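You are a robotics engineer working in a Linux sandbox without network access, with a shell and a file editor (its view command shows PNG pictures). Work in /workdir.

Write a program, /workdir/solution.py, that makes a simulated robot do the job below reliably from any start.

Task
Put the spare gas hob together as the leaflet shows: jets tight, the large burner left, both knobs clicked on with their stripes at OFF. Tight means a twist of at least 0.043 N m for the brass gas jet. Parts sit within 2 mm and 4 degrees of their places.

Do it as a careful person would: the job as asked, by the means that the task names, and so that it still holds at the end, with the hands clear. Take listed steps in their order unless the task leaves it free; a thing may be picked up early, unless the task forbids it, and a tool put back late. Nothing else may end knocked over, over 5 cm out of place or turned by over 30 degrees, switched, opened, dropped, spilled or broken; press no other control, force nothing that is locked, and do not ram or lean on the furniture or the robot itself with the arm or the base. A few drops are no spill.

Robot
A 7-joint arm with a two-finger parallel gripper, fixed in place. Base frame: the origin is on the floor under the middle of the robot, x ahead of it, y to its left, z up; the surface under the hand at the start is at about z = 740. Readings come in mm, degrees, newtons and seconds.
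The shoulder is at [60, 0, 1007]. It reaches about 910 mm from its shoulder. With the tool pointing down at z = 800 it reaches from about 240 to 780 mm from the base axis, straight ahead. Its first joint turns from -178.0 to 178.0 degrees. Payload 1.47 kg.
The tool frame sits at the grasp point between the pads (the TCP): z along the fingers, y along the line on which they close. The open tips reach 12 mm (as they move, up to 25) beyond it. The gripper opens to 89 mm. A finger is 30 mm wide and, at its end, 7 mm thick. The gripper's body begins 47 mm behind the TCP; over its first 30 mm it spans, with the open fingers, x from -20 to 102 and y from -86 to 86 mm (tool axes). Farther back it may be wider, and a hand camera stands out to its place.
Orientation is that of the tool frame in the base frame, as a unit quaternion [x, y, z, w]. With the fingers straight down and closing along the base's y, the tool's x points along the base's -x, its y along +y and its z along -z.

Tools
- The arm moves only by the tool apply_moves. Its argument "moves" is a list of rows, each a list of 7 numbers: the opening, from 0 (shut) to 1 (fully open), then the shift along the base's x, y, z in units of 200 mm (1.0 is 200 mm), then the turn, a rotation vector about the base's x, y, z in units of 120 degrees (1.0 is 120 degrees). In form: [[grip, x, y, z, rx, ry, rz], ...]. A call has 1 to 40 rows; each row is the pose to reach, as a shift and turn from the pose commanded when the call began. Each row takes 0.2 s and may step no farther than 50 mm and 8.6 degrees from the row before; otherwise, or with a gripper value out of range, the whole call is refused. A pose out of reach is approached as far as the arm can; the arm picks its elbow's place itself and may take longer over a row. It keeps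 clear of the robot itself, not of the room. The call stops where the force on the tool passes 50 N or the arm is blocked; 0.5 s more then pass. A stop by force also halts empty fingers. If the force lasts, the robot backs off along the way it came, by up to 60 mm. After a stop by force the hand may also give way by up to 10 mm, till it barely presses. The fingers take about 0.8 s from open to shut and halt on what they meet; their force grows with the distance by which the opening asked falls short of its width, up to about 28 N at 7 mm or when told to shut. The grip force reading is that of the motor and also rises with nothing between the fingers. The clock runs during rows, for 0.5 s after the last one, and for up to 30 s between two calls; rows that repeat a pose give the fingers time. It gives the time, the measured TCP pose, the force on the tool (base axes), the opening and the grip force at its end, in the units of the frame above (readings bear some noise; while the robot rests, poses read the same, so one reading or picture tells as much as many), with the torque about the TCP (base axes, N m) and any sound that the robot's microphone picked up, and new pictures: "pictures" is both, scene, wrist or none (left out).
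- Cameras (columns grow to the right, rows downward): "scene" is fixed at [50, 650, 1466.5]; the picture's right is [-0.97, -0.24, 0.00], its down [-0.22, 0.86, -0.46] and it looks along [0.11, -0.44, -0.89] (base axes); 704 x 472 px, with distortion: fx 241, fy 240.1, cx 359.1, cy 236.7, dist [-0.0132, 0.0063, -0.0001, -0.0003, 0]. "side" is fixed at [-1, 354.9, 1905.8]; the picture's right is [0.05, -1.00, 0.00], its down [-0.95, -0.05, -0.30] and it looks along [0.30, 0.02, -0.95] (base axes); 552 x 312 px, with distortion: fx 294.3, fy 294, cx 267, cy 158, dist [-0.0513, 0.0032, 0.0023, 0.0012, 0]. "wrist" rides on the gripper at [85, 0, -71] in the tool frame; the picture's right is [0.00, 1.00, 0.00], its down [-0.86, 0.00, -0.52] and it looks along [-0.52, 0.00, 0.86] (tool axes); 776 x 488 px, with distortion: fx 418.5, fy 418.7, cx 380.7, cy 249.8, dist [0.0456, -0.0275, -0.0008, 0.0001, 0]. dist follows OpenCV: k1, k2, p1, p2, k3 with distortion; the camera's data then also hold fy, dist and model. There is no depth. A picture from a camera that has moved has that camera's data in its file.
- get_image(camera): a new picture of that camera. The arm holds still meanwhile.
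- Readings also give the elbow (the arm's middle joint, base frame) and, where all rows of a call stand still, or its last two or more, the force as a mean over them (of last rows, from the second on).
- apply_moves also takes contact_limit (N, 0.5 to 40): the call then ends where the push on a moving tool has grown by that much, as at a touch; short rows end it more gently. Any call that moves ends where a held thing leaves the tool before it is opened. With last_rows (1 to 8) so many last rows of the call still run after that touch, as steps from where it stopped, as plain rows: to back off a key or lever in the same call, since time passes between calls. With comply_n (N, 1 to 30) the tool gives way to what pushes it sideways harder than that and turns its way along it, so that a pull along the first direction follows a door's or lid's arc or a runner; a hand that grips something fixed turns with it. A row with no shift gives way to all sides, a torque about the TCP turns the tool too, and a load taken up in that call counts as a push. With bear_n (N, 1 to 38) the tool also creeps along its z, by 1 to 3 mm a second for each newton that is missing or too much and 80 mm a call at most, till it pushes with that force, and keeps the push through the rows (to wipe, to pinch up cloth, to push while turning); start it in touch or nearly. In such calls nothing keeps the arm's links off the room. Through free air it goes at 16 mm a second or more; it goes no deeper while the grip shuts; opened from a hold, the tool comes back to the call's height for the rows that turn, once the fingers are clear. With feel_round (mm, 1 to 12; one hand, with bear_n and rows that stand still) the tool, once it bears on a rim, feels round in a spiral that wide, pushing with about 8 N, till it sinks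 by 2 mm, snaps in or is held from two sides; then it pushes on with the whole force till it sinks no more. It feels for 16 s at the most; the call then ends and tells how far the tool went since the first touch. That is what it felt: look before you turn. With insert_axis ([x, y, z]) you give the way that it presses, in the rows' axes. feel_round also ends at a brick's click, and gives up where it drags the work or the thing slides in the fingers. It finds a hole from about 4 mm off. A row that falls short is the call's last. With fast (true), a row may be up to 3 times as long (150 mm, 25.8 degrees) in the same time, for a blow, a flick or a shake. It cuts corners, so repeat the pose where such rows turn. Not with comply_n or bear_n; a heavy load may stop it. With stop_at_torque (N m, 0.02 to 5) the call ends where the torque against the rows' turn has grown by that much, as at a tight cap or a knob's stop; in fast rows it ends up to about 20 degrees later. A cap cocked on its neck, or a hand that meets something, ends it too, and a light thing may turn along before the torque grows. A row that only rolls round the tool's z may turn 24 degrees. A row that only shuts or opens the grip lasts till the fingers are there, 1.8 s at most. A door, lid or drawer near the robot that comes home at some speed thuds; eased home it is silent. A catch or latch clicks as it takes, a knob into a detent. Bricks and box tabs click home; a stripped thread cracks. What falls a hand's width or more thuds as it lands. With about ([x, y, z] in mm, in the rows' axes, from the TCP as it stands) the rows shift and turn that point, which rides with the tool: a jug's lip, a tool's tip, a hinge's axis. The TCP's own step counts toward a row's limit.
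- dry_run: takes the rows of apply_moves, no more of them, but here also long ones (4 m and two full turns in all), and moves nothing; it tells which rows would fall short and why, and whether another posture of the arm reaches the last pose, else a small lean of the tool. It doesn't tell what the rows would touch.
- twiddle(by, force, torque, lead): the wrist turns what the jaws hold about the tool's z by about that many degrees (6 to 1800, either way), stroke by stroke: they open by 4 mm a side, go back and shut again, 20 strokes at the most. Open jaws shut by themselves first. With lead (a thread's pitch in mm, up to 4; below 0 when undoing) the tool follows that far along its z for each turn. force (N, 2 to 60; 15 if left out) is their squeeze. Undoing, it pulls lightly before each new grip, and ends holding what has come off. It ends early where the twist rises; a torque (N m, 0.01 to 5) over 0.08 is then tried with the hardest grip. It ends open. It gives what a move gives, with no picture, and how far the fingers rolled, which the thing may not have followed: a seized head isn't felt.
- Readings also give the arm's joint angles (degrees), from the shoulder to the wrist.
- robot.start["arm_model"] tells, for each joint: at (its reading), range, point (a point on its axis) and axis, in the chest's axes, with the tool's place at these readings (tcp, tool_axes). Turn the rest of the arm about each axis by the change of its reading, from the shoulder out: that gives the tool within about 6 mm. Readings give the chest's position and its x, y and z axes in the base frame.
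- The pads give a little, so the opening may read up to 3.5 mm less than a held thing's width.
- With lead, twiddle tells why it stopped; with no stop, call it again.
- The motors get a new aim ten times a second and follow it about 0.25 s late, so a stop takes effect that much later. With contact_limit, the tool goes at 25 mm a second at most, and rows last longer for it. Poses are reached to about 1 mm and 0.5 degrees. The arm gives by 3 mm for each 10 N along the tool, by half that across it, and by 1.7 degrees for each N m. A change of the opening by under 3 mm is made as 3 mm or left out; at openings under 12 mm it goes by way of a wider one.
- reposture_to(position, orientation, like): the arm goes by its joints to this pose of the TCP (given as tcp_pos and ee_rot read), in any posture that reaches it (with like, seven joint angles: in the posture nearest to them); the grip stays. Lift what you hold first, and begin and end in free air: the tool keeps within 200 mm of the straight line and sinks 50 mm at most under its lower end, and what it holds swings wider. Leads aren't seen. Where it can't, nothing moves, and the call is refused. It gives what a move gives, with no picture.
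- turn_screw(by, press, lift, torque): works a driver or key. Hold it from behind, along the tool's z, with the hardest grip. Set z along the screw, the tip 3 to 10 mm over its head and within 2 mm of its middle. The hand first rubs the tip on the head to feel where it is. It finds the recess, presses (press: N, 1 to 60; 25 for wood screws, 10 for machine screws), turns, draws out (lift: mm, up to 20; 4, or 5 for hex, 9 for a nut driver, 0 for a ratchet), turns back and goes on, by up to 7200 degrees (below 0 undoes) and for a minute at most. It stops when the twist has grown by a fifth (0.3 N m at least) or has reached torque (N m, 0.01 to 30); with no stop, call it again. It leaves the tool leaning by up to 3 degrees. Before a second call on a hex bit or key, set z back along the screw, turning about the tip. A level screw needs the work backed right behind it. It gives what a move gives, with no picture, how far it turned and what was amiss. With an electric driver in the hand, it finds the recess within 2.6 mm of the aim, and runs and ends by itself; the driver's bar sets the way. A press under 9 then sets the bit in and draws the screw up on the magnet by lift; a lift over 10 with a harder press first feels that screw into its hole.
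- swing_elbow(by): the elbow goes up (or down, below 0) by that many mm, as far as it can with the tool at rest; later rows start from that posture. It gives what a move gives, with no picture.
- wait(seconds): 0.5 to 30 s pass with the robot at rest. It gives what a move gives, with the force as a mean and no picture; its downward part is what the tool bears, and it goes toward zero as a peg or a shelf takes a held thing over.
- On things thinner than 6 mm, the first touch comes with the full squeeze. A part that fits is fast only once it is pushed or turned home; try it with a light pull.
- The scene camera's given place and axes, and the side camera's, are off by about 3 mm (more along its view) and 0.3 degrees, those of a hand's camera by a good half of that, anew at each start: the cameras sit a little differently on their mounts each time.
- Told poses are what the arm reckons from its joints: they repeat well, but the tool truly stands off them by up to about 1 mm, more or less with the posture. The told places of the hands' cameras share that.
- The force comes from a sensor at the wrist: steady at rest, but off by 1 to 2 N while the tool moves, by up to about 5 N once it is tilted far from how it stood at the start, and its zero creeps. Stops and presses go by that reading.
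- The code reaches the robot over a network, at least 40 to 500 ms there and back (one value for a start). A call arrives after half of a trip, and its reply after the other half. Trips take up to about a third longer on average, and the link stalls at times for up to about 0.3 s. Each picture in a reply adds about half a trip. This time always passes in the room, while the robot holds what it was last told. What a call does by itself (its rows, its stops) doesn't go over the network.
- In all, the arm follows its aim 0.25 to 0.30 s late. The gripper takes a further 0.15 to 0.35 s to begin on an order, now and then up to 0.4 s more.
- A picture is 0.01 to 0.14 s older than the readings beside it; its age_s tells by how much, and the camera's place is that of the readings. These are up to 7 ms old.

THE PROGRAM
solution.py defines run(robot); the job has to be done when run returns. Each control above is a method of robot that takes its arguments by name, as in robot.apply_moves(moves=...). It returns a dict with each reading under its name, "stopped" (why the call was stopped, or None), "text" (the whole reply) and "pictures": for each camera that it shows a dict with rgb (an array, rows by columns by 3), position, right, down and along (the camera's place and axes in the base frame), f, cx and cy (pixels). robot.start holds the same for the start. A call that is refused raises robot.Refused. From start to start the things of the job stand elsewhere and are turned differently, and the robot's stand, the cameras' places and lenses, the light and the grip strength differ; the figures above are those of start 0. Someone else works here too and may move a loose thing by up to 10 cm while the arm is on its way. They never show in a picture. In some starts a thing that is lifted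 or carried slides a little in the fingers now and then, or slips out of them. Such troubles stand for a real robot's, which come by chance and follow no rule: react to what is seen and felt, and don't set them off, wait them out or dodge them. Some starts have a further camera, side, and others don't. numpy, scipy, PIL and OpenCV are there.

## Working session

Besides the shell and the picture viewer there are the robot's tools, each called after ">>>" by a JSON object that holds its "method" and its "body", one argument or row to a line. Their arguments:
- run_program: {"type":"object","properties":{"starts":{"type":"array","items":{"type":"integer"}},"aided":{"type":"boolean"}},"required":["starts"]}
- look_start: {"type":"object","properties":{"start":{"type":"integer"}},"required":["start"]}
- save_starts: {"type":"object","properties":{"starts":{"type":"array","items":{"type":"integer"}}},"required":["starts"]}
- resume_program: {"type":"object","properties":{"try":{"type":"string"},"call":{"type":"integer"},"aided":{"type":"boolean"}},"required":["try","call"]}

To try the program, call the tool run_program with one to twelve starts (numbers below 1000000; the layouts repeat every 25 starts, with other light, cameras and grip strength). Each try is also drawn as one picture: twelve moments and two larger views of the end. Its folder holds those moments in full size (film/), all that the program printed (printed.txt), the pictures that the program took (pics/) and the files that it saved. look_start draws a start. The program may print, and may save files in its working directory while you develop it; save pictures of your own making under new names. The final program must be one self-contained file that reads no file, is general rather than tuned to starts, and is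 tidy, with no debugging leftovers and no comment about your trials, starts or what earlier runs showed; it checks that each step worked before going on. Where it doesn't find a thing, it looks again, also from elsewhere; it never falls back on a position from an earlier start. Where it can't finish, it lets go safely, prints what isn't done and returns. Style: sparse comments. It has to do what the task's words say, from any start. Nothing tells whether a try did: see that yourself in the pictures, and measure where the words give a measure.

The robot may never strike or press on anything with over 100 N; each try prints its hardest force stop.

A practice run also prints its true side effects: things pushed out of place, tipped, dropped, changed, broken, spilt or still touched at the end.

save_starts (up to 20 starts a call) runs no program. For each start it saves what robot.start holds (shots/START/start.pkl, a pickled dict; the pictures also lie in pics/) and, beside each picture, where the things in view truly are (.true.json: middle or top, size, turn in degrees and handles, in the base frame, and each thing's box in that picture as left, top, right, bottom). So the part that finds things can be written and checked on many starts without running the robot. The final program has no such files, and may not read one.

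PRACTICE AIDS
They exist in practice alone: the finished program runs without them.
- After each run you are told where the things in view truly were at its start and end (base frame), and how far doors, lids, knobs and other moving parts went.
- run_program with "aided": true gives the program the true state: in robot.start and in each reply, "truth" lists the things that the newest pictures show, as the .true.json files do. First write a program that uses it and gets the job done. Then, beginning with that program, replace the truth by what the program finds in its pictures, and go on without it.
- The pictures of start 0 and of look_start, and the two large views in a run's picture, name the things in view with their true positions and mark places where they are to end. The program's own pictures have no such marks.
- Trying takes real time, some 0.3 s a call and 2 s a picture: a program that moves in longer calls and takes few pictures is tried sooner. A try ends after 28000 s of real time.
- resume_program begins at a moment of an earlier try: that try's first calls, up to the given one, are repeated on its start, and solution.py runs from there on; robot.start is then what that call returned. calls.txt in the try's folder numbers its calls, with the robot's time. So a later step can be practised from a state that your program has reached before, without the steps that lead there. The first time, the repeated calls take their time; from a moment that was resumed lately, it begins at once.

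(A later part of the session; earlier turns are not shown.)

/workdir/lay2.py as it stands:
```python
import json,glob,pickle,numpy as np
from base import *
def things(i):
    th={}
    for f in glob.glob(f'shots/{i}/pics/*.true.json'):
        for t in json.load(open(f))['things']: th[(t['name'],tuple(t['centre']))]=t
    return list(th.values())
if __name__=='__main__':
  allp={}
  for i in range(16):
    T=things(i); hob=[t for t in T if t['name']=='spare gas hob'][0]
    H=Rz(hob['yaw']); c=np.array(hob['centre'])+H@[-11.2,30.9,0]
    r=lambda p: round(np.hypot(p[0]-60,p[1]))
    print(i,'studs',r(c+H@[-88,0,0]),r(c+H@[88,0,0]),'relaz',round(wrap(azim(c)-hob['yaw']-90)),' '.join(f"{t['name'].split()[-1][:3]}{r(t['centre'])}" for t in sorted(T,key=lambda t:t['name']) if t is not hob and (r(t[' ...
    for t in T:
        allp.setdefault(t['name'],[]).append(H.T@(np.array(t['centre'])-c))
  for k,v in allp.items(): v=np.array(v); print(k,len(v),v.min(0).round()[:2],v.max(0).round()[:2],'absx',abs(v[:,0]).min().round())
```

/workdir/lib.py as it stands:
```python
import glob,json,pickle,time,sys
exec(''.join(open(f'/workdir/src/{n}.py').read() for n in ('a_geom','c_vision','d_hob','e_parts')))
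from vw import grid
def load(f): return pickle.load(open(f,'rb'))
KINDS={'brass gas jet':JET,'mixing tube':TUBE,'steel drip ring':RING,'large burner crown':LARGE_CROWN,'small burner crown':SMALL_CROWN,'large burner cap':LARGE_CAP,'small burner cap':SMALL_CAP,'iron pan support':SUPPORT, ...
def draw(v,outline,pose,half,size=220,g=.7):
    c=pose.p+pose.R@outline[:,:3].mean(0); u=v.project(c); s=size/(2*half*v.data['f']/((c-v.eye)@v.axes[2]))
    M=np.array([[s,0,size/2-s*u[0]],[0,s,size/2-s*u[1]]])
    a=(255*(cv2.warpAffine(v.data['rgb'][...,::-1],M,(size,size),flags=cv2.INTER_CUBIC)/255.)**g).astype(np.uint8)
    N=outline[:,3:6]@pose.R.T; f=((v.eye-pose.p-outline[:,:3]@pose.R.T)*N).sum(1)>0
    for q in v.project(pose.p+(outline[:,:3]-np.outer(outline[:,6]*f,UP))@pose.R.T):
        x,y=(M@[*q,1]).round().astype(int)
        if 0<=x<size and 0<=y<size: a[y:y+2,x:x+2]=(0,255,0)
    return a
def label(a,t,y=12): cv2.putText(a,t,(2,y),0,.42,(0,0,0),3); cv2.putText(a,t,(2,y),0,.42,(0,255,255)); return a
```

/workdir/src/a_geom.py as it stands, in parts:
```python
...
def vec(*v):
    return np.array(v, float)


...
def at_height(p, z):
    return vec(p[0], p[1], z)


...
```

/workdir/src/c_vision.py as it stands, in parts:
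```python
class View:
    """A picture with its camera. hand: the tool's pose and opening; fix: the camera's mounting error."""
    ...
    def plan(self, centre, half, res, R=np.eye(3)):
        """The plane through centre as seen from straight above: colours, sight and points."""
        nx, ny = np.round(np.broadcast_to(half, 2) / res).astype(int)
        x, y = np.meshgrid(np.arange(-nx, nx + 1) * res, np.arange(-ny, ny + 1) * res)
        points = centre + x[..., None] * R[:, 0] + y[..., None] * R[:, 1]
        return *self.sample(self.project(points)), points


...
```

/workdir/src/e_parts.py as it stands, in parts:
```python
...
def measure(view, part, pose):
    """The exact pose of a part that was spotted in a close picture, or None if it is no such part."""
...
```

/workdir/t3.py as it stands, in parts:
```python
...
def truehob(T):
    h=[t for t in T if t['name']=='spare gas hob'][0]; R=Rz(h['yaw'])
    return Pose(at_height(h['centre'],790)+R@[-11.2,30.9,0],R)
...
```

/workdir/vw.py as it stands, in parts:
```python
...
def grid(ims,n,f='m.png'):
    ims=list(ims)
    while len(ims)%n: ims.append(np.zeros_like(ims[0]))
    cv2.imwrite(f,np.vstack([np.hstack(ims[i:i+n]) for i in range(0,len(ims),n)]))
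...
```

View /workdir/m.png

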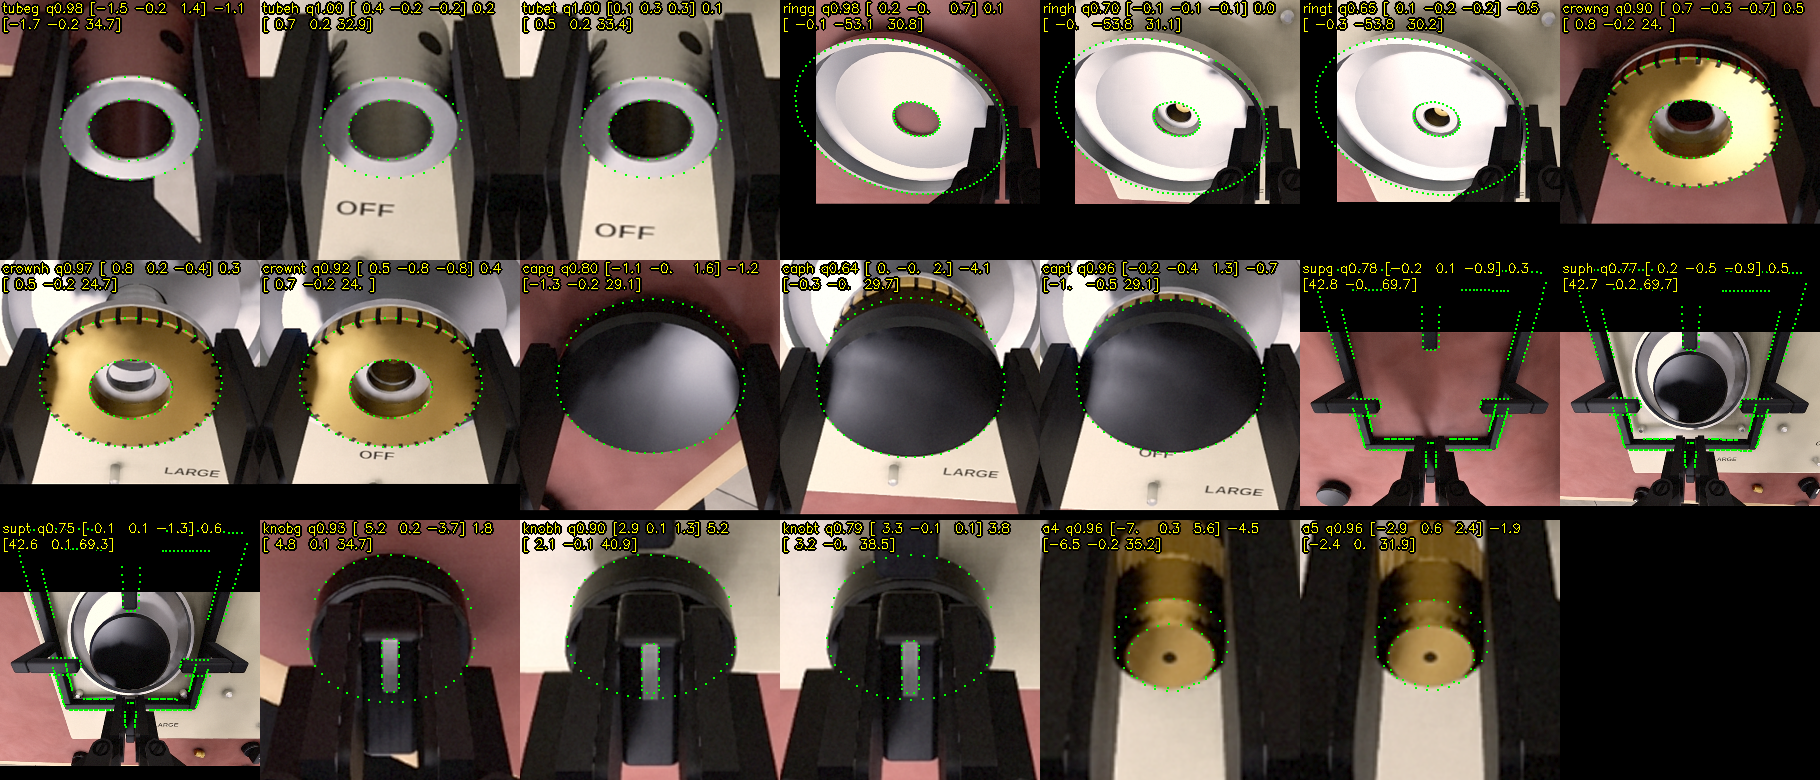

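```bash
cd /workdir
for r in 011_start0 012_start0 013_start0 014_start0; do echo "== $r"; sed -n '/^def run/,$p' runs/$r/solution.py; cut -c1-420 runs/$r/printed.txt | grep -v TRUTH | tail -9; done; grep -i -E "feel|felt|spiral" runs/015_start0/printed.txt runs/016_start0/printed.txt | cut -c1-500
```

```text
== 011_start0
def run(robot):
    a=Arm(robot); st=W(-88,0,0)
    a.send([(a.p,a.R)]*8,bear_n=4,say=True); a.snap('b'); a.truth('jet',st)
    for d in (60,60,-60,-60,-60,-60):
        a.send([(a.p,Rz(d*k/5)@a.R) for k in range(1,6)],bear_n=4,say=True)
    a.snap('b0'); a.truth('jet',st)
    a.go(a.p+Z*4,step=1,contact_limit=3,say=True); a.snap('b1'); a.truth('jet',st)
 t 48.7 p [391.9, 467.7, 825.2] e [0. 0. 0.] F [-1.5, -1.3, 3.0] M [-0.11, 0.0, 0.0] w 13.6 27.8 q [46, 29, 10, 102, -6, 49, 10]
 t 50.4 p [390.9, 467.9, 824.5] e [0. 0. 0.] F [-1.6, -3.0, 4.1] M [-0.05, 0.0, -0.01] w 13.6 28.0 q [37, 31, 21, 102, -14, 50, -45]
 t 52.0 p [391.9, 467.3, 822.5] e [0. 0. 0.] F [-1.9, -3.2, 2.8] M [-0.09, -0.04, -0.13] w 14.0 28.0 q [27, 34, 32, 101, -22, 52, -100]
 t 53.6 p [391.5, 466.8, 822.3] e [0. 0. 0.] F [-3.3, -4.7, 3.4] M [-0.05, -0.07, 0.01] w 14.0 27.9 q [36, 31, 21, 102, -14, 50, -45]
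 t 55.2 p [390.9, 466.9, 822.1] e [0. 0. 0.] F [-2.6, -3.8, 3.1] M [-0.09, 0.09, 0.01] w 14.0 27.8 q [45, 30, 11, 102, -7, 49, 10]
 t 56.8 p [390.8, 467.3, 821.9] e [0. 0. 0.] F [-3.0, -2.9, 4.4] M [-0.03, 0.05, 0.0] w 14.0 27.2 q [54, 29, 0, 102, 0, 49, 66]
 t 58.4 p [390.8, 467.7, 821.5] e [0. 0. 0.] F [-3.7, -2.7, 4.4] M [-0.08, -0.08, 0.0] w 14.0 28.3 q [64, 30, -10, 102, 7, 49, 121]
 t 60.1 p [390.8, 467.7, 821.5] e [0. 0. 0.] F [-1.4, 0.0, -0.7] M [-0.05, -0.07, 0.01] w 14.0 28.1 q [64, 30, -10, 102, 7, 49, 122] stopped in row 4: TOUCH
== 012_start0
def run(robot):
    a=Arm(robot); st=W(-88,0,0)
    a.send([(a.p,a.R)]*3,bear_n=4,feel_round=2,say=True); a.snap('b'); a.truth('jet',st)
    for d in (-60,-60):
        a.send([(a.p,Rz(d*k/5)@a.R) for k in range(1,6)],bear_n=3,say=True)
    a.snap('b0'); a.truth('jet',st)
    a.go(a.p+Z*4,step=1,contact_limit=3,say=True)
    a.grip(22,say=True); a.go(R=Rz(120)@a.R); a.snap('b1'); a.truth('jet',st)
    for i in range(2):
        a.last=robot.twiddle(by=900,force=15,torque=.07,lead=1.0); a.sync(); a.say(); a.snap(f'b{i+2}'); a.truth('jet',st)
 t 54.3 p [390.6, 466.6, 822.3] e [0. 0. 0.] F [-0.4, 1.0, 1.0] M [0.03, -0.05, 0.01] w 13.6 28.0 q [46, 29, 10, 103, -6, 48, 10] the tool went since the first touch: [-1.4, -1.0, -2.8] stopped in row 3: it sank and bears again, or is held from two sides; the commanded pose is now the measured one
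 t 56.0 p [390.3, 467.4, 822.3] e [0. 0. 0.] F [-1.7, -0.5, 3.8] M [-0.12, -0.02, 0.01] w 13.6 27.9 q [56, 29, -1, 103, 0, 48, 66]
 t 57.6 p [390.7, 467.7, 822.1] e [0. 0. 0.] F [-0.2, 2.3, 3.2] M [-0.03, 0.03, 0.0] w 13.6 27.6 q [65, 30, -11, 102, 7, 49, 122]
 t 58.8 p [390.7, 467.7, 822.1] e [0. 0. 0.] F [0.5, 2.1, 0.1] M [-0.04, 0.05, -0.01] w 13.6 28.2 q [65, 30, -11, 102, 7, 49, 122] stopped in row 3: TOUCH
 t 60.5 p [390.5, 467.0, 822.2] e [-0.2 -0.7  0.1] F [-0.2, 0.3, 0.0] M [-0.04, -0.03, 0.0] w 22.0 0.0 q [65, 30, -11, 102, 7, 49, 122]
 t 115.7 p [390.7, 467.1, 820.2] e [0. 0. 0.] F [-0.3, 0.3, -0.6] M [-0.03, -0.05, 0.0] w 22.0 0.1 q [78, 32, -27, 103, 17, 49, 176] fingers rolled: 900.0 strokes: 6
 t 138.2 p [390.8, 467.0, 820.0] e [0. 0. 0.] F [-0.7, 0.5, -0.3] M [-0.07, -0.11, 0.01] w 22.0 0.1 q [48, 29, 8, 103, -6, 47, 16] fingers rolled: 41.0 strokes: 2 stopped: the twist at the wrist rose to the torque asked for
== 013_start0
def run(robot):
    a=Arm(robot); st=W(-88,0,0)
    a.last=robot.wait(seconds=1); a.say()
    a.grip(0,say=False)
    for i in range(22):
        r=a.send([(a.p,Rz(-(2 if i<8 else 5))@a.R)]*3); 
        print(i,round(heading(a.mR),1),r['moment'][2],end=' | ')
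        if 'sound' in r['text'] or 'crack' in r['text']: a.say()
        if i%3==0: a.snap('b'); print([t['yaw'] for t in a.T if 'jet' in t['name']])
 t 139.8 p [391.0, 466.9, 820.1] e [0. 0. 0.] F [-0.5, 0.6, -0.4] M [-0.08, -0.08, 0.01] w 22.0 0.2 q [48, 29, 8, 103, -6, 47, 16]
0 40.9 0.12 | [129.0, 119.0]
1 38.9 0.11 | 2 36.9 0.1 | 3 34.9 0.07 | [129.0, 119.0]
4 33.0 0.07 | 5 31.0 0.06 | 6 29.0 0.07 | [129.0, 119.0]
7 26.8 0.06 | 8 21.9 0.05 | 9 16.9 0.04 | [129.0, 119.0]
10 11.9 0.15 | 11 7.1 0.13 | 12 2.2 0.15 | [129.0, 119.0]
13 -3.0 0.12 | 14 -8.1 0.07 | 15 -13.0 0.05 | [129.0, 119.0]
16 -18.2 0.04 | 17 -23.3 0.05 | 18 -27.9 0.04 | [129.0, 119.0]
19 -33.1 0.14 | 20 -38.1 0.13 | 21 -43.1 0.12 | [129.0, 119.0]
== 014_start0
def run(robot):
    a=Arm(robot); st=np.array([390.7,467.2,790])
    a.go(a.p+Z*70,g=.5)
    p,_=look(a,'tube',[237,305,766],'tube'); R=tool(azim(p))
    a.go([*p[:2],820],R); a.go([*p[:2],740+25+8]); a.grip(0,say=True); a.snap('tubeg')
    put(a,'tube',st,Z*33,18,18,tool(azim(st)),'tube'); a.grip(36); a.go(a.p+Z*60); look(a,'tube',st+Z*26,'tubee')
    p,_=look(a,'ring',[142,535,750],'ring',d=220); R=tool(azim(p)); q=p+R[:,1]*54.5
    a.go([*q[:2],820],R,g=14/89); a.go([*q[:2],785]); a.down(20); a.go(a.p+Z*1.5); a.grip(0,say=True); a.snap('ringg'); h=a.p[2]-740
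    R=tool(azim(st)); put(a,'ring',st,R[:,1]*54.5+Z*h,26,26,R,'ring'); a.grip(14); a.go(a.p+Z*60); look(a,'ring',st+Z*10,'ringe',d=220)
    a.grip(75)
    p,_=look(a,'large burner crown',[747,-91,758],'crown',d=170); R=tool(azim(p))
    a.go([*p[:2],820],R); a.go([*p[:2],740+21.5+3]); a.grip(0,say=True); a.snap('crowng')
    put(a,'large burner crown',st,Z*24.5,26,8,tool(azim(st)),'crown'); a.grip(68); a.go(a.p+Z*60); look(a,'large burner crown',st+Z*38,'crowne')
    a.grip(75)
    p,_=look(a,'large burner cap',[595,-91,755],'cap',d=170); R=tool(azim(p))
    a.go([*p[:2],820],R); a.go([*p[:2],740+21+7]); a.grip(0,say=True); a.snap('capg')
    put(a,'large burner cap',st,Z*28,40,10,tool(azim(st)),'cap'); a.grip(70); a.go(a.p+Z*60); look(a,'large burner cap',st+Z*44,'cape')
 t 171.8 p [391.8, 464.2, 832.1] e [0. 0. 0.] F [-1.1, 1.8, 3.2] M [-0.02, -0.02, 0.0] w 0.0 23.0 q [47, 28, 8, 102, -5, 50, 3] the tool went since the first touch: [1.1, -3.3, 0.0]
 t 172.7 p [391.7, 463.8, 832.1] e [-0.1 -0.4  0. ] F [-0.3, 1.3, 0.6] M [-0.08, -0.06, 0.01] w 0.0 22.8 q [47, 28, 8, 102, -5, 50, 3] stopped in row 2: TOUCH
 t 185.8 p [196.0, 526.9, 769.2] e [0.1 0.1 0. ] F [-0.4, 0.4, 0.3] M [-0.08, -0.05, 0.01] w 14.0 0.1 q [59, 32, 18, 111, -15, 40, 4] stopped in row 13: TOUCH
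 t 187.8 p [196.0, 526.7, 770.5] e [ 0.1 -0.1 -0.1] F [-0.4, 0.8, -0.2] M [-0.08, -0.04, -0.01] w 3.2 25.1 q [59, 31, 18, 111, -15, 40, 4]
 t 197.6 p [435.6, 436.1, 820.7] e [0.4 0.4 0. ] F [-0.4, 0.5, 0.6] M [-0.07, -0.07, 0.01] w 3.2 25.0 q [40, 30, 10, 101, -7, 49, -1] stopped in row 22: TOUCH
 t 215.7 p [746.7, -91.5, 764.3] e [-0.2 -0.4 -0.1] F [-0.6, 0.6, -0.4] M [-0.11, -0.09, 0.0] w 57.2 27.7 q [-4, 60, -7, 59, 7, 61, -3]
 t 226.2 p [391.2, 467.2, 829.7] e [ 0.3 -0.   0.2] F [-0.7, 0.7, -0.9] M [-0.1, -0.1, 0.0] w 57.2 28.2 q [44, 29, 12, 102, -8, 50, 5]
 t 240.7 p [595.2, -91.0, 767.9] e [ 0.1 -0.  -0.2] F [-0.5, 0.7, 0.2] M [-0.11, -0.08, 0.0] w 59.6 27.6 q [4, 31, -14, 111, 12, 39, -8]
 t 249.6 p [390.9, 467.6, 844.9] e [ 0.2  0.3 -0. ] F [-0.6, 0.7, -1.8] M [-0.11, -0.1, 0.0] w 59.6 27.4 q [46, 27, 10, 101, -6, 52, 4]
```

```bash
cd /workdir && df -h . | tail -1 && cat > t9.py <<'E'
from lib import *
from t3 import truehob
from lay2 import things
ims=[]
for s,cam in ((0,'scene'),(8,'scene'),(10,'scene'),(12,'scene')):
    st=load(f'shots/{s}/start.pkl'); h=truehob(things(s)); v=View(st['pictures'][cam])
    for z in (740,0):
        rgb,seen,P=v.plan(at_height(h.p+h.R@vec(0,-200,0),z),(1100,900),5,h.R); a=(rgb*seen[...,None])[::-1,:,::-1].astype(np.uint8).copy()
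        for x in range(-1000,1001,100):
            u=220+x//5; cv2.line(a,(u,170),(u,190 if x%500 else 210),(0,255,0))
        ims.append(a)
grid(ims,4)
E
python3 t9.py
```

```text
/dev/vda        252G  1.9G   80G   3% /
```

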